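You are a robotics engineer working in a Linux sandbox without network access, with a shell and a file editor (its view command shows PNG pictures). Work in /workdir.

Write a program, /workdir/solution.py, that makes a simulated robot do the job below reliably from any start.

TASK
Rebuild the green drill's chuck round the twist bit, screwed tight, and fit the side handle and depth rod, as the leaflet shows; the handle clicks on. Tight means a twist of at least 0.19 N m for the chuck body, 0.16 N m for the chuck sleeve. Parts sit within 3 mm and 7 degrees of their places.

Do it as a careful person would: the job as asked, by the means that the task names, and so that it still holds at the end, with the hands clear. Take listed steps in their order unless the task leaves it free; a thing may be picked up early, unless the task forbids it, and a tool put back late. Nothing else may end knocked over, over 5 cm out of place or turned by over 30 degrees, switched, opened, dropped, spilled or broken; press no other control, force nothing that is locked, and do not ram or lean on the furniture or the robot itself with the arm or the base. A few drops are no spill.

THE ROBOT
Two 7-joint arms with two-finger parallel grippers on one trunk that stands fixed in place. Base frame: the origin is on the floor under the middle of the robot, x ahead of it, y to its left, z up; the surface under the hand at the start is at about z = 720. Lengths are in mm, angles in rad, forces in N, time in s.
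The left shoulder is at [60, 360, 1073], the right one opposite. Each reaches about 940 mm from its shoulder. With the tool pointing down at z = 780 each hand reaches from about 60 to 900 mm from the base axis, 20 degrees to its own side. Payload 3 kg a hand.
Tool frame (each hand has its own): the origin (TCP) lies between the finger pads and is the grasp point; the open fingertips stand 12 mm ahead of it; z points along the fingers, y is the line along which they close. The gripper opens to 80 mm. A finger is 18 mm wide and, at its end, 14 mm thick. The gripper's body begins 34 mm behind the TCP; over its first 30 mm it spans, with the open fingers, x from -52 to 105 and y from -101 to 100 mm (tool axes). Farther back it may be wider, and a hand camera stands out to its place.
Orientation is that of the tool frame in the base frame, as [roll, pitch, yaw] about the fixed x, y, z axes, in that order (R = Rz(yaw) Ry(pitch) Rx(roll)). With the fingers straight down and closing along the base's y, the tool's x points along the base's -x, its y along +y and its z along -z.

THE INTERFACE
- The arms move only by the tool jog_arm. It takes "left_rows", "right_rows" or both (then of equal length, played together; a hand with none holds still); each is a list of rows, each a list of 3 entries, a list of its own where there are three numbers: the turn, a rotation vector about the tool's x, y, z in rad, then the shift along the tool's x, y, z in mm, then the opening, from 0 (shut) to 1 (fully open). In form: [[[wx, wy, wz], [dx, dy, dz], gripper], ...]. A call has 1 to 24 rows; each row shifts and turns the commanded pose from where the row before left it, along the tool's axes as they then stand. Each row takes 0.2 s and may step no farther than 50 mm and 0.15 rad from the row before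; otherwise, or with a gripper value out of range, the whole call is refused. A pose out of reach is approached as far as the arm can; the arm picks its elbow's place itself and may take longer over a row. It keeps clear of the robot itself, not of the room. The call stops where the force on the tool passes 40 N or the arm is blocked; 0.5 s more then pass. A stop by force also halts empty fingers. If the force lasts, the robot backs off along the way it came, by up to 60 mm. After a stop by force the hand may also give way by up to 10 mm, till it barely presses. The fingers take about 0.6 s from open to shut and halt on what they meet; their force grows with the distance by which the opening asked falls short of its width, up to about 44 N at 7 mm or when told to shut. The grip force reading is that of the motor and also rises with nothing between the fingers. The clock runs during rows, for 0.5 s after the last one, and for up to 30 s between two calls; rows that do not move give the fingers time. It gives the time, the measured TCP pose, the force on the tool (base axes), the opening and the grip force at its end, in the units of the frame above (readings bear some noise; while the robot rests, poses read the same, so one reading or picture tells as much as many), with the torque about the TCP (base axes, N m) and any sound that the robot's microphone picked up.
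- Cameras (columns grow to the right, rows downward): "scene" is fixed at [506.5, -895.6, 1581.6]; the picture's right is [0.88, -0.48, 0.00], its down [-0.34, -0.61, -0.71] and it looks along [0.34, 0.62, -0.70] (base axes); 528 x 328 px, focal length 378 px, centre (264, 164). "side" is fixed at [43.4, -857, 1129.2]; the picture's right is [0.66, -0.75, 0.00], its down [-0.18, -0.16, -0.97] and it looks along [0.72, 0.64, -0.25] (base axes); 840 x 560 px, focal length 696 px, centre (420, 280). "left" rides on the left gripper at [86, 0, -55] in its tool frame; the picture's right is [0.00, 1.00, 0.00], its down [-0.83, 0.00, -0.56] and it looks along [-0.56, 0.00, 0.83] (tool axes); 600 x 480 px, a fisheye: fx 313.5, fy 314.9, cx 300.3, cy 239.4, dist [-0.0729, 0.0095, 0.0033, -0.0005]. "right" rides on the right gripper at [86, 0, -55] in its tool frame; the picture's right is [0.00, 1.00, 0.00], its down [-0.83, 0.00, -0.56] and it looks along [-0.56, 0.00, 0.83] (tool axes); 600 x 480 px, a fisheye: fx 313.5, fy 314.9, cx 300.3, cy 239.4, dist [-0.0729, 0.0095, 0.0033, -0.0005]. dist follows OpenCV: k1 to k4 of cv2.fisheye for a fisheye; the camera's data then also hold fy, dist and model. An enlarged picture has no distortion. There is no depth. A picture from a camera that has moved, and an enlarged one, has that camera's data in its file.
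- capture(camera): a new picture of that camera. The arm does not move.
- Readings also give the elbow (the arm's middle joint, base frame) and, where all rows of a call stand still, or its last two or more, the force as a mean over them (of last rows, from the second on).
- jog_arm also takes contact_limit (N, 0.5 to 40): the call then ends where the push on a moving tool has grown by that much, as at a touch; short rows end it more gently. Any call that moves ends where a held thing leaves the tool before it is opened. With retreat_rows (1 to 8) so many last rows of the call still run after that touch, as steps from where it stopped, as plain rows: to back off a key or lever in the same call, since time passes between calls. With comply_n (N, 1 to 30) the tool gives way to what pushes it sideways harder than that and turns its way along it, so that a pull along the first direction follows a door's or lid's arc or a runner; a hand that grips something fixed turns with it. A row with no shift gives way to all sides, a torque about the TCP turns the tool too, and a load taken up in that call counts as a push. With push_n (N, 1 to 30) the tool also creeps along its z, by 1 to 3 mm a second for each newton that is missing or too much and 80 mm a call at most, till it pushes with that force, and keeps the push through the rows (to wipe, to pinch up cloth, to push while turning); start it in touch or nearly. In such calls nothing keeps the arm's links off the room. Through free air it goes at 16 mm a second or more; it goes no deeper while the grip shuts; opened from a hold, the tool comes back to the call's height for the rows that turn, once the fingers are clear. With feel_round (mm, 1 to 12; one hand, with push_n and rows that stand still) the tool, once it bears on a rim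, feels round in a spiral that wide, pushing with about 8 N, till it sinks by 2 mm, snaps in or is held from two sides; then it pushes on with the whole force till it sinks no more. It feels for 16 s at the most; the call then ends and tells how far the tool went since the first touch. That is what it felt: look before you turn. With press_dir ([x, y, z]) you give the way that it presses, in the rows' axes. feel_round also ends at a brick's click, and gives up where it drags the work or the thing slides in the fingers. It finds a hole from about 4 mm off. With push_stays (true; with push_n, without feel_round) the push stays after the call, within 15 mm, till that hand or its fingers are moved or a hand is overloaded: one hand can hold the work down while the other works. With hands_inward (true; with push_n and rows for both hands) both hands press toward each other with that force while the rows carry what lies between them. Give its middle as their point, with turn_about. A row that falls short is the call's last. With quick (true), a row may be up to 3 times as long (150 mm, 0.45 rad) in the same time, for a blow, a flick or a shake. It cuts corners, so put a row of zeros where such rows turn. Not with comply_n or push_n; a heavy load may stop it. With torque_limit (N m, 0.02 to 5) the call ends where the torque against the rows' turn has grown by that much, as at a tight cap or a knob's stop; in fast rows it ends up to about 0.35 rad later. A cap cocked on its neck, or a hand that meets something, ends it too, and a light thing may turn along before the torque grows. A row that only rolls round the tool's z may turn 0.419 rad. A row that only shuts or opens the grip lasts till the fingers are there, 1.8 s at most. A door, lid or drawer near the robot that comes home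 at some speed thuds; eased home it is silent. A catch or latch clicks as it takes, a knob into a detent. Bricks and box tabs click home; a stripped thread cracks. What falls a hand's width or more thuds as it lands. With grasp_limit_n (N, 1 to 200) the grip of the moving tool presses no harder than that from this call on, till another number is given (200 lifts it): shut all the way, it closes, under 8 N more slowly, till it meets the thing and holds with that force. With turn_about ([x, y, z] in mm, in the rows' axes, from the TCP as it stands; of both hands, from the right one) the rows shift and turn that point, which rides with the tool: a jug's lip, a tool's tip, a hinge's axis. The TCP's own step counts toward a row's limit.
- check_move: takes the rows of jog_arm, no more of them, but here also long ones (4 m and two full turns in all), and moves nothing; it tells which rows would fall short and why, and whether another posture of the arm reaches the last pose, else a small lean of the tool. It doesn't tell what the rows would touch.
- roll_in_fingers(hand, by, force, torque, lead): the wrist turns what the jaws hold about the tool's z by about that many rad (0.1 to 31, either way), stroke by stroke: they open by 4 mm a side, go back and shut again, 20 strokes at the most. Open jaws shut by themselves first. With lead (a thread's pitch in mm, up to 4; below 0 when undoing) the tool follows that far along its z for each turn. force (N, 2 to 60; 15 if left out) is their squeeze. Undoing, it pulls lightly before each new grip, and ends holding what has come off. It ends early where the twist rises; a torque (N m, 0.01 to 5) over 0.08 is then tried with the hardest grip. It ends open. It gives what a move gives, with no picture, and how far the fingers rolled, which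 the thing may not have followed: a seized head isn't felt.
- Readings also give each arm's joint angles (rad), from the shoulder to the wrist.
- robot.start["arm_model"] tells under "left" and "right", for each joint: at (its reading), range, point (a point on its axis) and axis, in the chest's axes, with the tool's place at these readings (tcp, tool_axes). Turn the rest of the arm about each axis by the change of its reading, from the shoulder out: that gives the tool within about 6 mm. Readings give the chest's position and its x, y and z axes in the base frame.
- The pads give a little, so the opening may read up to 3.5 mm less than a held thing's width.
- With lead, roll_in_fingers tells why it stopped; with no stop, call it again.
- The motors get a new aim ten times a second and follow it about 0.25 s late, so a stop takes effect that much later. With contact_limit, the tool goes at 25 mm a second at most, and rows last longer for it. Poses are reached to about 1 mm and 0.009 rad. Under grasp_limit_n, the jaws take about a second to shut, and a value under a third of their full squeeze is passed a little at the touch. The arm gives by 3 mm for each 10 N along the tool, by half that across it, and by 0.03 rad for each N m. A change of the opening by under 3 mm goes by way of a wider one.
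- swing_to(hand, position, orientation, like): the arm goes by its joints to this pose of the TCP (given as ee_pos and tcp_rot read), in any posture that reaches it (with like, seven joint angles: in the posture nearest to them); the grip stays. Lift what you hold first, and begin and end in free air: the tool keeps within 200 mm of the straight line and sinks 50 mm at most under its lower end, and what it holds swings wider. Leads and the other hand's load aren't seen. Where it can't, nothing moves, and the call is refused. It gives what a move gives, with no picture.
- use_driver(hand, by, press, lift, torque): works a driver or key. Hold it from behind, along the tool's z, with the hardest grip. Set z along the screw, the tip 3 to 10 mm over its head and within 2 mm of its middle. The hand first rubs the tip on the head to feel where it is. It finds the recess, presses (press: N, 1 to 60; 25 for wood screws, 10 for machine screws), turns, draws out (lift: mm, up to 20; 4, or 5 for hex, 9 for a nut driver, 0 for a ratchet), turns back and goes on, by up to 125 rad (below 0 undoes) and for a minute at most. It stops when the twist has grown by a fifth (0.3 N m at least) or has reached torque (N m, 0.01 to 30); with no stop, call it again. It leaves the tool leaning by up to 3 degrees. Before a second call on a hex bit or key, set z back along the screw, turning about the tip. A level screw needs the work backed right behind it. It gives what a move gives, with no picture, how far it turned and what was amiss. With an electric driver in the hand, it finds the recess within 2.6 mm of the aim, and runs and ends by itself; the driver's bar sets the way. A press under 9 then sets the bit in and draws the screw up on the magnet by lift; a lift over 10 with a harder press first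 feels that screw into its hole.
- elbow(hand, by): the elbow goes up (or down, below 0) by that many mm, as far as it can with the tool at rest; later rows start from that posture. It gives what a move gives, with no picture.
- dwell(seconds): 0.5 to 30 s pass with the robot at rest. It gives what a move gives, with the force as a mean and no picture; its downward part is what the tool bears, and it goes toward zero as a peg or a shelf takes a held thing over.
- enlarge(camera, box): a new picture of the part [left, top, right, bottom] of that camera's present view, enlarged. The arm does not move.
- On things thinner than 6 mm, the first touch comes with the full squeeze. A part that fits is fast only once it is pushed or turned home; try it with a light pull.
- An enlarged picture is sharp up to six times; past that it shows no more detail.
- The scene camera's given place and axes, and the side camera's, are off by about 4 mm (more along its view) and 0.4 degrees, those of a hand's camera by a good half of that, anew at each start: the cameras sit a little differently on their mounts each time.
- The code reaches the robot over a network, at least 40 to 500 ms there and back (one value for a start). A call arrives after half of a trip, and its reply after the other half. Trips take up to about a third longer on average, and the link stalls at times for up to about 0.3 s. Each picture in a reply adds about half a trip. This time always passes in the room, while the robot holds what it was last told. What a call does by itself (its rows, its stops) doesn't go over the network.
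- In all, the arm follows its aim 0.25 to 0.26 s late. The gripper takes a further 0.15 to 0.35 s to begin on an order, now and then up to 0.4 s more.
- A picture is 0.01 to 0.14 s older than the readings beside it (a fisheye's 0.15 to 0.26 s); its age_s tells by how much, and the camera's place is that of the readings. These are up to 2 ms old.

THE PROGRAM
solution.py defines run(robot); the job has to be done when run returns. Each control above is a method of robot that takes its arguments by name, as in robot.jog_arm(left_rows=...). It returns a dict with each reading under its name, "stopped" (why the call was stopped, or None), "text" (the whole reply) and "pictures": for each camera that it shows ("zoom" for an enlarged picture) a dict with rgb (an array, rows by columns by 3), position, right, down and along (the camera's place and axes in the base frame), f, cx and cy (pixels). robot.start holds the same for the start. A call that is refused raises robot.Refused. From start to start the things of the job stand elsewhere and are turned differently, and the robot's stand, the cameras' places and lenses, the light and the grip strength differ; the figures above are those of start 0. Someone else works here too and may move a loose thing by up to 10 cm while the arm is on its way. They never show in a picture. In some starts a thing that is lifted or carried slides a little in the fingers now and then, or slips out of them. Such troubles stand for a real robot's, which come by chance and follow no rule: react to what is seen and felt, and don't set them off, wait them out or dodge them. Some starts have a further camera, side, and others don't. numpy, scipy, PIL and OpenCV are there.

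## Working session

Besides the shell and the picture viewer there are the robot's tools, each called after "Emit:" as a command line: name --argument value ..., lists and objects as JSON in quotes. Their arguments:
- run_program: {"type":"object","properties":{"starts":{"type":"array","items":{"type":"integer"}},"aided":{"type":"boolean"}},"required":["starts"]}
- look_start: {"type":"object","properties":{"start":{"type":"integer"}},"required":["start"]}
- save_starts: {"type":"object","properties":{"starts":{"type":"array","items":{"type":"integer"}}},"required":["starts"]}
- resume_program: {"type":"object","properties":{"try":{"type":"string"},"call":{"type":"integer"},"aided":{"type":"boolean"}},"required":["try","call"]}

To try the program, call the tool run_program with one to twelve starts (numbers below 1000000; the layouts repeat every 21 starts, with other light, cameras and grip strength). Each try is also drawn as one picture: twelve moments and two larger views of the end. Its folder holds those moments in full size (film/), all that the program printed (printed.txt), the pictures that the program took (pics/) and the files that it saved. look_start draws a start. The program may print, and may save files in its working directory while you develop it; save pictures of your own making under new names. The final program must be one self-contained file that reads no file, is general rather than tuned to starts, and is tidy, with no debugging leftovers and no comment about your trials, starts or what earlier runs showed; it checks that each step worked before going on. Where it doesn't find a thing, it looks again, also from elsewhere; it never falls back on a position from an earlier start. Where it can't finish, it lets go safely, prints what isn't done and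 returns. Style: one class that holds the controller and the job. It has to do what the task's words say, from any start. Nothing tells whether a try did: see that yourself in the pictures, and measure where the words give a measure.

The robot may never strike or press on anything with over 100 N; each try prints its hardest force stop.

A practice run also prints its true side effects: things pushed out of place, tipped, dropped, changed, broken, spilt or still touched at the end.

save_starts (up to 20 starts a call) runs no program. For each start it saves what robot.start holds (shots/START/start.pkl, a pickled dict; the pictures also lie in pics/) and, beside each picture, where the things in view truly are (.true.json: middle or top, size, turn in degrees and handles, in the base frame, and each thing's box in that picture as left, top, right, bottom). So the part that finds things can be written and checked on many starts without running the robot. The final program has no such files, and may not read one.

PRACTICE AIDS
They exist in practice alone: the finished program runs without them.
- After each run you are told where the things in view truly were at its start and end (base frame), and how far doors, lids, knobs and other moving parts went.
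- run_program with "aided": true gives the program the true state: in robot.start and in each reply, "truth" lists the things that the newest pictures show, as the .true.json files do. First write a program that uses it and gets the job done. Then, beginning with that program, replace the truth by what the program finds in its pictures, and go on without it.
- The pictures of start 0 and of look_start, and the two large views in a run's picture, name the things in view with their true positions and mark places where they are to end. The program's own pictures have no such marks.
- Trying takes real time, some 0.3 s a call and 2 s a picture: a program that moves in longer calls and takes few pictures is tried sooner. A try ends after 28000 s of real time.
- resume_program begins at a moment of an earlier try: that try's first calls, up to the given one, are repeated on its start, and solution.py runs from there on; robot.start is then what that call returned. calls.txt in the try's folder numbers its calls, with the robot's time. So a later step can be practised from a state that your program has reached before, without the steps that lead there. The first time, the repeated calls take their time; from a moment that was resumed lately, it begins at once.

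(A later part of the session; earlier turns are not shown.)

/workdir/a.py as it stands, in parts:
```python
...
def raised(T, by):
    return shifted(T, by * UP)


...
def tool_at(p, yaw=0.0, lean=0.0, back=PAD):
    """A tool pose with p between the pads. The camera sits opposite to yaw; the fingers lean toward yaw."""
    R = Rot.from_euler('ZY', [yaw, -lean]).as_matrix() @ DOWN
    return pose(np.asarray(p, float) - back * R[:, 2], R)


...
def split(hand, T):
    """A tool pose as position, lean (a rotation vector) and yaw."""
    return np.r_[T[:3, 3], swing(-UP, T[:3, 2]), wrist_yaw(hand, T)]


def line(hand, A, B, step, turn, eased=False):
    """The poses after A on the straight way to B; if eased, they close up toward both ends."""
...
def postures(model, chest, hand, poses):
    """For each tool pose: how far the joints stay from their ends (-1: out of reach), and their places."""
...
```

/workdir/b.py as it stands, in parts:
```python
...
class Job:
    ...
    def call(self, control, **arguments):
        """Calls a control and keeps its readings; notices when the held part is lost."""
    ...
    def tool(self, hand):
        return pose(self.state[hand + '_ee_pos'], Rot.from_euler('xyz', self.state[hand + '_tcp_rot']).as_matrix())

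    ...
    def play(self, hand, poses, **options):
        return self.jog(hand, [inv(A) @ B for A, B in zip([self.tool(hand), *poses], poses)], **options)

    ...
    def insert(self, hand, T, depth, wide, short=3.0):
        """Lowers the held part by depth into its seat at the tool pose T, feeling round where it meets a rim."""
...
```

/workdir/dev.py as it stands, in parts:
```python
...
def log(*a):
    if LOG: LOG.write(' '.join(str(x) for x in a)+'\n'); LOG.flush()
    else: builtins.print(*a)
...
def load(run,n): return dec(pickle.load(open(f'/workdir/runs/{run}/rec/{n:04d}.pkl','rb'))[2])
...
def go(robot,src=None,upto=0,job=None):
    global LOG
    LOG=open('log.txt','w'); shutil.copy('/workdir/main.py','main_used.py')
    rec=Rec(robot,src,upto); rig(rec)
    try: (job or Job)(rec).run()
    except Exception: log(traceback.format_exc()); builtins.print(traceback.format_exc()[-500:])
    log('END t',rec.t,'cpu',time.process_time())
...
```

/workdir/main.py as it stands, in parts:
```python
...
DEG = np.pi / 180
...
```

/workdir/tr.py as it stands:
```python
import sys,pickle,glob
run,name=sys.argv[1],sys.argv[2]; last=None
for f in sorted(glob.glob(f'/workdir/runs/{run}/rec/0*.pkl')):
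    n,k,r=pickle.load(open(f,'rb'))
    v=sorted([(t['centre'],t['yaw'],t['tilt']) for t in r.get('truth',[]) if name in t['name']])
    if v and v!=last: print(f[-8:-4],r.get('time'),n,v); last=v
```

```bash
cd /workdir && python - <<'E'
import json
for n in range(20):
    tr={t['name']:t for t in json.load(open(f'shots/{n}/pics/000_scene.true.json'))['things']}
    print(n,[(k.split()[-1],[round(v) for v in tr[k]['centre'][:2]],tr[k].get('yaw')) for k in ('side handle','chuck body','chuck sleeve')])
print(list(tr)); print(tr['chuck sleeve'])
E
grep -h "left the tool\|slipped" runs/016_*/log.txt | cut -c1-200 | head -30; for r in runs/016_*; do echo $r $(grep -c "slipped" $r/log.txt) $(grep -c " plan " $r/log.txt); done
```

```text
0 [('handle', [673, -37], -134.0), ('body', [820, -442], 166.0), ('sleeve', [703, -510], -21.0)]
1 [('handle', [691, 372], 16.0), ('body', [725, -301], 74.0), ('sleeve', [637, -168], -172.0)]
2 [('handle', [656, -32], -60.0), ('body', [663, -268], 67.0), ('sleeve', [787, -377], -50.0)]
3 [('handle', [669, 132], 122.0), ('body', [656, -159], -32.0), ('sleeve', [650, -300], -43.0)]
4 [('handle', [647, -76], -56.0), ('body', [797, -316], 0.0), ('sleeve', [882, -126], 10.0)]
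5 [('handle', [696, 10], 3.0), ('body', [698, -118], -122.0), ('sleeve', [705, -438], 64.0)]
6 [('handle', [666, 61], 60.0), ('body', [847, -344], -97.0), ('sleeve', [634, -140], -134.0)]
7 [('handle', [710, 183], -86.0), ('body', [782, -368], -106.0), ('sleeve', [666, -340], 73.0)]
8 [('handle', [678, 209], 63.0), ('body', [823, -383], -3.0), ('sleeve', [698, 24], -74.0)]
9 [('handle', [633, 77], 51.0), ('body', [702, -247], 17.0), ('sleeve', [637, -434], 91.0)]
10 [('handle', [665, -21], -88.0), ('body', [709, -385], -148.0), ('sleeve', [679, -170], -172.0)]
11 [('handle', [686, 201], 80.0), ('body', [625, -143], 52.0), ('sleeve', [701, -424], -42.0)]
12 [('handle', [636, -136], 127.0), ('body', [753, -532], 97.0), ('sleeve', [594, -376], -44.0)]
13 [('handle', [660, 17], 107.0), ('body', [631, -243], -27.0), ('sleeve', [757, -411], -129.0)]
14 [('handle', [689, 27], 86.0), ('body', [740, -367], 119.0), ('sleeve', [596, -234], -113.0)]
15 [('handle', [665, 261], 130.0), ('body', [701, -249], 173.0), ('sleeve', [637, -325], 10.0)]
16 [('handle', [671, 128], 105.0), ('body', [631, -190], -43.0), ('sleeve', [766, -365], -19.0)]
17 [('handle', [654, 251], 164.0), ('body', [639, -261], 17.0), ('sleeve', [789, -290], -114.0)]
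18 [('handle', [688, 287], 92.0), ('body', [614, -33], 1.0), ('sleeve', [674, -277], 107.0)]
19 [('handle', [630, -24], 120.0), ('body', [584, -280], -53.0), ('sleeve', [779, -388], 49.0)]
['chuck jaw', 'lacing twist bit', 'depth rod', 'side handle', 'chuck body', 'chuck sleeve']
{'name': 'chuck sleeve', 'centre': [779.0, -388.0, 738.0], 'size': [43.0, 43.0, 36.0], 'yaw': 49.0, 'tilt': 0, 'foot_top_z': [720.0, 756.0], 'box': [295, 247, 310, 263]}
#43 t=75.9 travel<hover  left=24 p=[673.8 366.5 784.0] F=[0.4 0.4 0.4] Mz=0.04 w=0.3  stopped in row 1: the held thing left the tool; the commanded pose is now the measured one
>>> 43 Trouble: the side handle slipped out of the fingers.
#83 t=148.2 travel<hover  right=17 p=[710.7 -30.2 1054.5] F=[0.5 0.7 -0.1] Mz=-0.02 w=0.0  heard: thud | stopped in row 14: the held thing left the tool; the commanded pose is now the measured one
>>> 83 Trouble: the side handle slipped out of the fingers.
#38 t=91.6 travel<hover  right=8 p=[620.8 54.6 785.0] F=[-0.8 0.0 -0.2] Mz=-0.02 w=0.0  stopped in row 8: the held thing left the tool; the commanded pose is now the measured one
>>> 38 Trouble: the side handle slipped out of the fingers.
#141 t=352.3 travel<hover  left=24 p=[610.4 -1.2 792.8] F=[0.1 0.0 0.3] Mz=-0.02 w=0.2  stopped in row 24: the held thing left the tool; the commanded pose is now the measured one
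>>> 141 Trouble: the chuck jaw slipped out of the fingers.
>>> 178 Trouble: the chuck jaw slipped out of the fingers.
#179 t=438.0 travel<park  right=18 p=[639.1 31.2 790.9] F=[-0.3 -0.7 -0.2] Mz=0.02 w=0.1  stopped in row 1: the held thing left the tool; the commanded pose is now the measured one
#61 t=127.3 travel<hover  right=17 p=[633.4 46.4 899.1] F=[2.2 -0.7 3.0] Mz=0.03 w=0.0 cpu1.7 stopped in row 7: the held thing left the tool; the commanded pose is now the measured one
>>> 61 Trouble: the side handle slipped out of the fingers.
#214 t=452.3 travel<hover  left=19 p=[624.1 118.6 860.5] F=[0.4 -0.7 -0.6] Mz=-0.01 w=0.0  heard: thud | stopped in row 2: the held thing left the tool; the commanded pose is now the measured one
>>> 214 Trouble: the chuck jaw slipped out of the fingers.
#39 t=89.5 travel<hover  right=24 p=[691.7 75.2 808.8] F=[0.8 -0.6 1.7] Mz=-0.01 w=0.0  stopped in row 8: the held thing left the tool; the commanded pose is now the measured one
>>> 39 Trouble: the side handle slipped out of the fingers.
#56 t=134.5 travel<hover  right=24 p=[691.2 98.9 779.9] F=[-0.6 -0.8 -0.2] Mz=0.0 w=0.1  stopped in row 1: the held thing left the tool; the commanded pose is now the measured one
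>>> 56 Trouble: the side handle slipped out of the fingers.
#73 t=179.6 pick<fetch  right=5 p=[691.5 103.3 780.7] F=[0.0 0.7 0.7] Mz=0.02 w=0.0  stopped in row 5: the held thing left the tool; the commanded pose is now the measured one
>>> 73 Trouble: the side handle slipped out of the fingers.
runs/016_start1 2 4
runs/016_start10 1 8
runs/016_start11 2 8
runs/016_start12 0 5
runs/016_start15 2 11
runs/016_start20 0 0
runs/016_start22 0 6
runs/016_start3 0 9
runs/016_start43 0 6
runs/016_start6 3 9
runs/016_start8 0 13
runs/016_start9 0 4
```

View /workdir/start0/pics/000_scene.png

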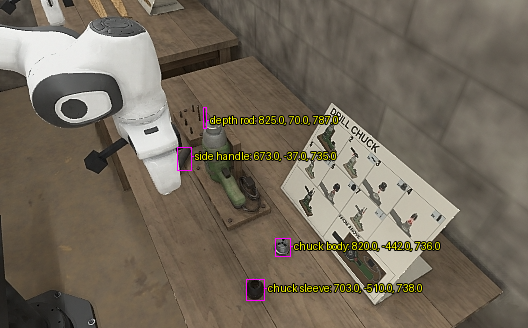

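```bash
cd /workdir && cat > e1.py <<'E'
from dev import *
import dev
class Profile(Job):
    def run(self):
        h='left'; self.opening[h]=20.
        self.play(h,line(h,self.tool(h),tool_at((640,330,860),-90*DEG),47,.14,True))
        for lean in (-45,-50,-55,-60,-65,-70,25,30,35,40,45,50):
            best=None
            for yaw in range(-170,60,10):
                T=tool_at((640,330,760),yaw*DEG,lean*DEG,0)
                sp,j=self.postures(h,[T,raised(T,60),raised(T,-30)])
                if best is None or sp.min()>best[0]: best=(sp.min(),yaw,T)
            sp,yaw,T=best
            dev.log('LEAN',lean,'yaw',yaw,'spare',sp)
            if sp<=0: continue
            self.play(h,line(h,self.tool(h),raised(T,60),47,.14,True))
            self.go(h,raised(T,20 if lean>0 else 10),5,contact_limit=3)
            self.go(h,raised(T,-32),1.5,contact_limit=2.5)
            self.call('dwell',seconds=.5)
            A=self.tool(h); F=np.array(self.state[h+'_ft_force']); M=np.array(self.state[h+'_moment'])
            dev.log('RESULT',lean,'h=%.1f'%(A[2,3]-720),'truelean %.1f'%np.degrees(np.arccos(-A[2,2])),'tips %.1f'%(12.3*np.cos(lean*DEG)+8.5*abs(np.sin(lean*DEG))),F,M)
            self.go(h,raised(A,80),10)
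E
cat > solution.py <<'E'
import sys; sys.path.insert(0,'/workdir')
import dev, e1
def run(robot):
    dev.go(robot,job=e1.Profile)
E
```

```text
(no output)
```

Emit:
run_program --starts '[0]' --aided true

```text
start 0: the program ran to its end; ended at 175 s after 67 calls; force stops 0; side effects: none; picture: runs/018_start0/film.png
truly, at the start (base frame, mm): chuck jaw middle [775.0, 181.0, 761.0], turned -90.0 degrees; chuck jaw middle [775.0, 131.0, 761.0], turned -90.0 degrees; chuck jaw middle [775.0, 81.0, 761.0], turned -90.0 degrees; lacing twist bit middle [825.0, 130.0, 772.0], turned -90.0 degrees; depth rod middle [825.0, 70.0, 787.0], turned -90.0 degrees; side handle middle [673.0, -37.0, 735.0], turned -134.0 degrees; chuck body middle [820.0, -442.0, 736.0], turned 166.0 degrees; chuck sleeve middle [703.0, -510.0, 738.0], turned -21.0 degrees
truly, at the end (base frame, mm): chuck jaw middle [775.0, 181.0, 761.0], turned -90.0 degrees; chuck jaw middle [775.0, 131.0, 761.0], turned -90.0 degrees; chuck jaw middle [775.0, 81.0, 761.0], turned -90.0 degrees; lacing twist bit middle [825.0, 130.0, 772.0], turned -90.0 degrees; depth rod middle [825.0, 70.0, 787.0], turned -90.0 degrees; side handle middle [673.0, -37.0, 735.0], turned -134.0 degrees; chuck body middle [820.0, -442.0, 736.0], turned 166.0 degrees; chuck sleeve middle [703.0, -510.0, 738.0], turned -21.0 degrees; spare burr middle [825.0, 190.0, 756.0], turned -90.0 degrees
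```

```bash
cd /workdir && grep "RESULT\|LEAN" runs/018_start0/log.txt
```

```text
LEAN -45 yaw -70 spare 1.1863178098393443
RESULT -45 h=14.9 truelean 45.1 tips 14.7 [-0.5  0.4 -0.3] [-0.02 -0.01  0.02]
LEAN -50 yaw -80 spare 1.1735648219936645
RESULT -50 h=14.7 truelean 50.1 tips 14.4 [0.3 0.2 0.3] [ 0.   -0.01  0.  ]
LEAN -55 yaw -80 spare 1.1907292532291414
RESULT -55 h=16.9 truelean 55.0 tips 14.0 [0.1 0.3 0.7] [-0.01 -0.02 -0.01]
LEAN -60 yaw -80 spare 1.1378571179319046
RESULT -60 h=22.6 truelean 60.1 tips 13.5 [-0.4  1.1 -0.5] [ 0.02 -0.01 -0.03]
LEAN -65 yaw -90 spare 1.1604214270536313
RESULT -65 h=28.2 truelean 65.0 tips 12.9 [-0.1 -0.3  1. ] [0.02 0.02 0.01]
LEAN -70 yaw -90 spare 1.1828147499499817
RESULT -70 h=33.9 truelean 70.2 tips 12.2 [-0.2 -0.5  0.6] [0.03 0.   0.  ]
LEAN 25 yaw -130 spare 1.0925109811953444
RESULT 25 h=15.0 truelean 25.0 tips 14.7 [-0.2 -0.3  0.5] [-0.03  0.    0.  ]
LEAN 30 yaw -120 spare 1.1226735429754744
RESULT 30 h=15.1 truelean 30.0 tips 14.9 [-0.3 -0.4 -0.4] [ 0.02 -0.01  0.01]
LEAN 35 yaw -120 spare 1.1459329674980854
RESULT 35 h=15.2 truelean 35.3 tips 15.0 [-0.3 -0.1 -1.1] [-0.03  0.01  0.  ]
LEAN 40 yaw -110 spare 1.1342253058154912
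RESULT 40 h=23.4 truelean 39.8 tips 14.9 [0.3 0.2 1.1] [ 0.06  0.   -0.01]
LEAN 45 yaw -110 spare 1.1765997483383879
RESULT 45 h=33.2 truelean 45.3 tips 14.7 [ 0.1 -0.1 -0.1] [-0.02  0.01  0.03]
LEAN 50 yaw -110 spare 1.1639828778838446
RESULT 50 h=42.0 truelean 50.2 tips 14.4 [-0.6 -0.4 -0.1] [ 0.03 -0.02  0.06]
```

```bash
cd /workdir && cp a.py old/a_016.py && cp b.py old/b_016.py
grep -n "force stop\|40\.\d* N\|passed 40\|force on the tool passed" -i runs/016_start8/log.txt runs/016_start22/log.txt | cut -c1-260 | head; python - <<'E'
import pickle,glob
for run in ('016_start8','016_start22'):
    last=None
    for f in sorted(glob.glob(f'/workdir/runs/{run}/rec/0*.pkl')):
        n,kw,r=pickle.load(open(f,'rb'))
        s=[l for l in r['text'].split('\n') if l.startswith('stops so far')]
        if s and s!=last: print(run,f[-8:],s,r.get('stopped'),{k:v for k,v in kw.items() if 'rows' not in k}); last=s
E
grep -n "fit_bit\|insert\|check_hold\|side_views" runs/016_start8/log.txt | cut -c1-250 | sed -n '18,40p'
```

```text
runs/016_start8/log.txt:76:#94 t=186.7 press<insert  right=4 push_n=8 feel_round=3 p=[782.0 -29.8 976.0] F=[-9.1 -4.2 0.1] Mz=-0.03 w=30.7  the right tool went since the first touch: [0.1 0.0 -0.1] | stopped in row 4: the force on the tool passed its limit at 
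runs/016_start22/log.txt:67:#84 t=191.3 press<insert  right=4 push_n=8 feel_round=3 p=[782.1 -29.9 976.1] F=[-12.8 -7.8 0.0] Mz=-0.05 w=30.2  the right tool went since the first touch: [1.3 -0.1 -0.6] | stopped in row 4: the force on the tool passed its limit 
016_start8 0094.pkl ['stops so far: 1, the hardest at 41 N'] stopped in row 4 (right hand): the force on the tool passed its limit at 41 N (the readings are from after the stop); the commanded pose is now the measured one {'push_n': 8, 'press_dir': [-0.003999989333341867, -0.005592579694610212, 0.9999763612894519], 'feel_round': 3}
016_start22 0084.pkl ['stops so far: 1, the hardest at 40 N'] stopped in row 4 (right hand): the force on the tool passed its limit at 40 N (the readings are from after the stop); the commanded pose is now the measured one {'push_n': 8, 'press_dir': [-0.004999979166692708, 0.0015926330083668473, 0.9999862317694346], 'feel_round': 3}
180:#205 t=421.4 settle<insert  right=3 p=[764.3 -33.0 1009.2] F=[-0.7 0.0 -0.2] Mz=0.02 w=5.5  
181:#206 t=422.4 settle<insert  right=1 p=[765.6 -33.1 1009.0] F=[-0.2 0.0 0.4] Mz=-0.02 w=5.5  
182:#207 t=424.8 insert<fit_jaw  right=10 cl=3 p=[766.6 -33.7 997.1] F=[0.5 -0.9 -0.4] Mz=-0.01 w=5.5  stopped in row 9: CONTACT
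197:  fit 224 check_hold JAW [599.37  -4.18 764.87] yaw179.9 tilt2.5 share=0.97 err[-0.2 -0.8 -1.1] true yaw180.0 tilt2 z[765.0, 798.0]
213:  fit 241 check_hold JAW [ 787.38  -33.6  1004.79] yaw-43.8 tilt1.0 share=0.91 err[-0.2 -0.1 -1.2] true yaw-43.0 tilt0 z[1006.0, 1038.0]
214:#242 t=501.7 settle<insert  right=3 p=[791.2 -39.6 1006.2] F=[-0.3 -1.5 0.9] Mz=-0.02 w=5.8  
215:#243 t=502.6 settle<insert  right=1 p=[791.1 -39.4 1006.1] F=[0.5 -0.3 0.0] Mz=0.0 w=5.8  
216:#244 t=503.4 settle<insert  right=1 p=[791.0 -39.4 1005.0] F=[-0.8 -0.4 0.2] Mz=0.04 w=5.8  
217:#245 t=504.3 settle<insert  right=1 p=[791.0 -39.4 1005.1] F=[-0.1 0.3 0.0] Mz=0.0 w=5.8  
218:#246 t=505.7 insert<fit_jaw  right=9 cl=3 p=[791.3 -40.7 1001.9] F=[0.8 0.0 0.3] Mz=0.01 w=5.8  stopped in row 4: CONTACT
219:#247 t=509.2 press<insert  right=4 push_n=8 feel_round=2 p=[790.0 -39.8 990.4] F=[-0.1 0.5 0.6] Mz=0.01 w=5.8  the right tool went since the first touch: [-0.9 0.7 -11.1] | stopped in row 4: it sank and bears again or is held from two sides; the 
235:#264 t=553.2 travel<side_views  right=23 p=[779.4 -302.1 1053.9] F=[0.7 -0.2 -0.4] Mz=-0.02 w=79.7  
236:  fit 266 side_views BODY [779.63 -29.51 943.94] yaw76.2 tilt0.0 share=0.70 err[-0.4  0.5 -0.1] true yaw-44.0 tilt0 z[944.0, 977.0]
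237:  fit 269 check_hold BIT [ 778.01  -29.63 1011.41] yaw-3.9 tilt0.3 share=0.74 err[ 0.2 -0.4 -1.1] true yaw-34.0 tilt0 z[1012.0, 1105.0]
238:  fit 269 check_hold BIT [ 778.    -29.63 1011.48] yaw-3.9 tilt0.4 share=0.74 err[ 0.2 -0.4 -1. ] true yaw-34.0 tilt0 z[1012.0, 1105.0]
239:  fit 269 check_hold BIT [ 778.    -29.63 1011.48] yaw-3.9 tilt0.4 share=0.74 err[ 0.2 -0.4 -1. ] true yaw-34.0 tilt0 z[1012.0, 1105.0]
240:#270 t=559.7 settle<insert  left=2 p=[778.8 -29.5 1070.4] F=[0.0 0.8 0.5] Mz=0.0 w=5.0 cpu2.7 
241:#271 t=560.6 settle<insert  left=1 p=[778.6 -28.6 1071.9] F=[0.0 0.7 0.0] Mz=-0.03 w=5.0  
242:#272 t=561.5 settle<insert  left=1 p=[778.1 -29.6 1072.6] F=[-0.4 -0.4 0.0] Mz=0.01 w=5.0  
243:#273 t=562.4 settle<insert  left=1 p=[777.6 -28.8 1072.5] F=[-0.8 0.1 -0.7] Mz=-0.03 w=5.0  
244:#274 t=565.7 insert<fit_bit  left=20 cl=3 p=[778.2 -29.3 1050.3] F=[-0.7 0.5 -0.7] Mz=-0.01 w=5.0  stopped in row 14: CONTACT
245:#275 t=584.0 press<insert  left=4 push_n=8 feel_round=3 p=[780.9 -28.8 1035.8] F=[-4.0 -2.2 7.3] Mz=-0.02 w=5.2  the left tool went since the first touch: [3.1 0.7 -0.7]
246:#276 t=585.4 press<fit_bit  left=4 push_n=10 p=[780.8 -28.9 1035.7] F=[-4.6 -1.7 9.3] Mz=0.03 w=5.2  grep: warning: stray \ before d
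```

```bash
cd /workdir && sed -n '70,80p;150,184p;244,256p' runs/016_start8/log.txt | cut -c1-330; python tr.py 016_start8 bit | tail -8; python tr.py 016_start8 jaw | tail -12
```

```text
#87 t=169.0 pick<fetch  right=5 p=[798.9 -285.3 790.8] F=[-0.4 0.2 -2.4] Mz=0.0 w=30.7  
#88 t=174.8 travel<hover  right=18 p=[778.7 -30.3 999.2] F=[-0.1 0.3 -0.6] Mz=-0.07 w=30.7 cpu1.5 
  fit 90 check_hold BODY [777.77 -30.5  971.26] yaw0.2 tilt0.5 share=0.94 err[ 0.7 -0.4 -0.7] true yaw-49.0 tilt0 z[972.0, 1005.0]
#91 t=177.5 settle<insert  right=2 p=[782.4 -29.3 988.7] F=[-0.7 0.7 -0.3] Mz=0.01 w=30.7  
#92 t=178.4 settle<insert  right=1 p=[781.5 -29.5 989.1] F=[0.1 -0.2 -1.4] Mz=-0.01 w=30.7  
#93 t=180.2 insert<set_body  right=8 cl=3 p=[782.6 -29.0 982.3] F=[-0.6 -1.1 -2.1] Mz=-0.03 w=30.7  stopped in row 6: CONTACT
#94 t=186.7 press<insert  right=4 push_n=8 feel_round=3 p=[782.0 -29.8 976.0] F=[-9.1 -4.2 0.1] Mz=-0.03 w=30.7  the right tool went since the first touch: [0.1 0.0 -0.1] | stopped in row 4: the force on the tool passed its limit at 41 N (the readings are from after the stop); the commanded pose is now the measured one
#95 t=189.0 grip<let_go  right=1 grasp_limit_n=200 p=[781.9 -29.8 976.0] F=[-0.1 0.5 0.0] Mz=-0.02 w=48.3  
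#96 t=190.5 lift<let_go  right=4 p=[783.3 -29.9 1005.6] F=[-0.2 0.6 -0.6] Mz=0.03 w=48.3  
  fit 98 sits BODY [780.36 -29.51 948.58] yaw-0.0 tilt0.2 share=0.84 err[ 0.3  0.5 -0.4] true yaw-50.0 tilt0 z[949.0, 982.0]
#99 t=198.4 travel<screw  right=24 p=[782.0 -29.3 1005.1] F=[-0.2 0.3 -0.2] Mz=-0.05 w=48.3  
#172 t=355.2 lift<let_go  right=4 p=[782.2 -20.7 1015.4] F=[-0.3 0.5 0.4] Mz=0.0 w=15.4  
  fit 174 sits JAW [782.36 -20.64 961.54] yaw73.9 tilt0.0 share=0.52 err[ 0.1  0.4 -0.5] true yaw76.0 tilt0 z[962.0, 994.0]
  plan chuck jaw left grip 12 at [775. 231. 769.   0. -12.   0.   0.] to [600.  -4. 745. -12.   0.   0. -90.] False 0.82 1.76 cpu3.8
#175 t=365.4 travel<park  right=17 p=[479.5 -378.1 1032.8] F=[-0.5 -0.4 1.5] Mz=0.0 w=15.4 cpu4.6 
#176 t=366.7 park<travel swing_to hand=right p=[480.1 -379.9 1034.3] F=[0.6 0.5 -0.7] Mz=0.03 w=15.4  
#177 t=370.7 travel<pick  left=15 p=[777.2 230.9 782.7] F=[0.0 -1.1 0.2] Mz=0.04 w=31.4  
  fit 179 pick JAW [775.51 230.3  744.12] yaw-89.9 tilt0.0 share=0.61 err[ 0.5  0.3 -0.9] true yaw-90.0 tilt0 z[745.0, 777.0]
#180 t=373.1 settle<pick  left=1 p=[776.3 230.7 783.1] F=[0.3 -1.1 -0.6] Mz=0.02 w=31.4  
#181 t=373.9 settle<pick  left=1 p=[775.6 230.2 784.2] F=[-0.7 0.0 -0.3] Mz=0.02 w=31.4  
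#182 t=374.9 settle<pick  left=1 p=[775.4 231.2 783.4] F=[0.2 -0.8 -0.6] Mz=0.02 w=31.4  
#183 t=376.1 pick<fetch  left=3 cl=5 p=[775.3 230.8 769.1] F=[-0.2 0.7 0.0] Mz=0.0 w=31.4  
#184 t=377.4 grip<pick  left=1 grasp_limit_n=200 p=[775.2 230.5 769.1] F=[0.1 -0.2 0.3] Mz=0.05 w=8.9  
#185 t=379.2 pick<fetch  left=6 p=[775.0 230.6 790.9] F=[-0.2 0.0 0.2] Mz=-0.01 w=8.9  
#186 t=385.6 travel<hover  left=24 p=[604.1 8.2 793.0] F=[0.6 -0.9 0.0] Mz=-0.01 w=8.9  
#187 t=386.8 travel<hover  left=3 p=[599.8 -4.1 789.7] F=[0.2 -0.4 -0.8] Mz=0.01 w=8.9  
  fit 189 check_hold JAW [599.61  -4.96 764.75] yaw179.9 tilt2.0 share=0.97 err[ 0.  -0.9 -0.2] true yaw180.0 tilt2 z[765.0, 798.0]
#190 t=390.7 set_down<fetch  left=8 cl=4 p=[601.4 -2.4 752.4] F=[-0.2 -0.1 -0.1] Mz=-0.04 w=8.9  
#191 t=393.6 set_down<fetch  left=15 cl=2 p=[600.1 -4.9 743.9] F=[-0.9 0.4 -0.2] Mz=-0.01 w=8.9  stopped in row 11: CONTACT
#192 t=394.9 grip<let_go  left=1 grasp_limit_n=200 p=[600.1 -4.8 743.8] F=[-0.3 0.5 -0.6] Mz=0.03 w=32.0  
#193 t=396.4 lift<let_go  left=4 p=[600.3 -4.3 775.4] F=[0.2 -0.5 -0.4] Mz=0.0 w=32.0  
  plan chuck jaw right grip 8 at [594.  -6. 746.  -0.  -8.   0.  -0.] to [766. -33. 994.   2.  -8.   0.  16.] True 0.43 0.76 cpu0.9
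#194 t=402.4 travel<park  left=20 p=[478.5 381.3 1032.8] F=[-0.7 0.2 0.1] Mz=0.01 w=32.0  
#195 t=406.6 travel<pick  right=16 p=[593.6 -5.3 778.6] F=[-0.1 -0.3 -0.8] Mz=0.0 w=28.0  
  fit 197 pick JAW [598.46  -4.57 719.83] yaw-179.8 tilt0.0 share=0.84 err[-0.5 -0.6 -0.2] true yaw180.0 tilt0 z[720.0, 752.0]
#198 t=409.3 settle<pick  right=1 p=[593.6 -4.6 777.7] F=[-0.2 0.4 -0.2] Mz=-0.01 w=28.0  
#199 t=411.4 pick<fetch  right=7 cl=5 p=[593.6 -6.0 747.0] F=[0.3 0.2 -0.4] Mz=-0.03 w=28.0  
#200 t=412.9 grip<pick  right=1 grasp_limit_n=200 p=[593.5 -6.0 747.0] F=[0.2 -0.3 1.0] Mz=-0.01 w=5.5  
#201 t=414.6 pick<fetch  right=5 p=[593.3 -4.8 790.6] F=[0.7 0.4 -0.7] Mz=-0.01 w=5.5  
#202 t=418.6 travel<hover  right=13 p=[766.6 -33.9 1030.0] F=[-0.6 0.5 -1.3] Mz=0.0 w=5.5  
  fit 204 check_hold JAW [ 772.83  -32.76 1002.31] yaw-164.7 tilt1.2 share=0.88 err[ 0.5  0.5 -0.7] true yaw-164.0 tilt0 z[1003.0, 1035.0]
#205 t=421.4 settle<insert  right=3 p=[764.3 -33.0 1009.2] F=[-0.7 0.0 -0.2] Mz=0.02 w=5.5  
#206 t=422.4 settle<insert  right=1 p=[765.6 -33.1 1009.0] F=[-0.2 0.0 0.4] Mz=-0.02 w=5.5  
#207 t=424.8 insert<fit_jaw  right=10 cl=3 p=[766.6 -33.7 997.1] F=[0.5 -0.9 -0.4] Mz=-0.01 w=5.5  stopped in row 9: CONTACT
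#208 t=426.1 grip<let_go  right=1 grasp_limit_n=200 p=[766.6 -33.7 997.1] F=[-0.6 0.8 -0.1] Mz=-0.01 w=15.4  
#209 t=427.6 lift<let_go  right=4 p=[764.9 -35.1 1021.3] F=[0.3 0.0 -0.6] Mz=-0.01 w=15.4  
#274 t=565.7 insert<fit_bit  left=20 cl=3 p=[778.2 -29.3 1050.3] F=[-0.7 0.5 -0.7] Mz=-0.01 w=5.0  stopped in row 14: CONTACT
#275 t=584.0 press<insert  left=4 push_n=8 feel_round=3 p=[780.9 -28.8 1035.8] F=[-4.0 -2.2 7.3] Mz=-0.02 w=5.2  the left tool went since the first touch: [3.1 0.7 -0.7]
#276 t=585.4 press<fit_bit  left=4 push_n=10 p=[780.8 -28.9 1035.7] F=[-4.6 -1.7 9.3] Mz=0.03 w=5.2  
#277 t=587.1 grip<let_go  left=1 grasp_limit_n=200 p=[780.8 -28.9 1035.6] F=[0.5 -0.3 -0.3] Mz=-0.01 w=22.1  
#278 t=588.4 lift<let_go  left=3 p=[784.6 -25.2 1050.2] F=[0.1 -0.5 0.1] Mz=-0.01 w=22.1  
  fit 280 sits BIT [780.11 -29.41 961.51] yaw-3.8 tilt0.0 share=0.76 err[ 0.1  0.6 -1. ] true yaw-20.0 tilt0 z[962.0, 1055.0]
  plan chuck sleeve right grip 0 at [696.  26. 739. -33. -40.   0. 140.] to [781. -34. 979.  52.   6.  -0. -84.] True 1.20 0.82 cpu5.0
#281 t=600.3 travel<park  left=20 p=[477.3 377.4 1031.9] F=[0.9 0.8 0.5] Mz=0.02 w=22.1 cpu5.7 
#282 t=602.2 park<travel swing_to hand=left p=[479.9 380.1 1034.2] F=[0.8 -0.9 -0.6] Mz=0.01 w=22.1  
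#283 t=610.7 travel<pick  right=24 p=[631.9 12.9 849.8] F=[-0.2 0.3 0.4] Mz=0.04 w=64.7 cpu2.9 
#284 t=612.9 travel<pick  right=8 p=[695.5 27.3 771.9] F=[0.1 0.5 -0.4] Mz=0.0 w=64.7  
  fit 286 pick SLEEVE [698.5   23.49 720.06] yaw140.0 tilt0.0 share=0.87 err[ 0.5 -0.5  0.1] true yaw-74.0 tilt0 z[720.0, 756.0]
#287 t=615.5 settle<pick  right=1 p=[695.8 27.2 770.8] F=[0.9 0.4 -0.3] Mz=-0.03 w=64.7  
0274 565.7 jog_arm [([780.0, -29.0, 1022.0], -34.0, 0)]
0275 584.0 jog_arm [([782.0, -29.0, 1009.0], -20.0, 3)]
0276 585.4 jog_arm [([782.0, -29.0, 1008.0], -20.0, 3)]
0277 587.1 jog_arm [([780.0, -29.0, 1009.0], -20.0, 0)]
0278 588.4 jog_arm [([780.0, -30.0, 1009.0], -20.0, 0)]
0301 654.2 jog_arm [([780.0, -31.0, 1009.0], -20.0, 2)]
0302 661.5 jog_arm [([780.0, -30.0, 1009.0], -20.0, 0)]
0394 846.1 jog_arm [([780.0, -30.0, 1009.0], -25.0, 0)]
0239 498.8 jog_arm [([772.0, -32.0, 978.0], -164.0, 0), ([782.0, -22.0, 978.0], 76.0, 0), ([787.0, -33.0, 1022.0], -43.0, 0)]
0242 501.7 jog_arm [([772.0, -32.0, 978.0], -164.0, 0), ([782.0, -22.0, 978.0], 76.0, 0), ([787.0, -36.0, 997.0], -43.0, 1)]
0243 502.6 jog_arm [([772.0, -32.0, 978.0], -164.0, 0), ([782.0, -22.0, 978.0], 76.0, 0), ([787.0, -35.0, 997.0], -43.0, 1)]
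0244 503.4 jog_arm [([772.0, -32.0, 978.0], -164.0, 0), ([782.0, -22.0, 978.0], 76.0, 0), ([787.0, -35.0, 996.0], -43.0, 1)]
0246 505.7 jog_arm [([772.0, -32.0, 978.0], -164.0, 0), ([782.0, -22.0, 978.0], 76.0, 0), ([787.0, -37.0, 993.0], -43.0, 1)]
0247 509.2 jog_arm [([772.0, -32.0, 978.0], -164.0, 0), ([782.0, -22.0, 978.0], 76.0, 0), ([786.0, -36.0, 982.0], -43.0, 1)]
0248 510.6 jog_arm [([772.0, -32.0, 978.0], -164.0, 0), ([782.0, -22.0, 978.0], 76.0, 0), ([786.0, -35.0, 978.0], -44.0, 0)]
0275 584.0 jog_arm [([772.0, -32.0, 978.0], -164.0, 0), ([782.0, -22.0, 978.0], 76.0, 0), ([786.0, -35.0, 978.0], -44.0, 1)]
0277 587.1 jog_arm [([772.0, -32.0, 978.0], -164.0, 0), ([782.0, -22.0, 978.0], 76.0, 0), ([786.0, -35.0, 978.0], -44.0, 0)]
0301 654.2 jog_arm [([772.0, -32.0, 978.0], -164.0, 0), ([782.0, -22.0, 978.0], 76.0, 4), ([786.0, -35.0, 978.0], -44.0, 0)]
0302 661.5 jog_arm [([772.0, -32.0, 978.0], -164.0, 0), ([782.0, -21.0, 978.0], 77.0, 0), ([786.0, -35.0, 978.0], -44.0, 0)]
0394 846.1 jog_arm [([772.0, -31.0, 978.0], -169.0, 0), ([783.0, -22.0, 978.0], 72.0, 0), ([786.0, -36.0, 978.0], -49.0, 0)]
```

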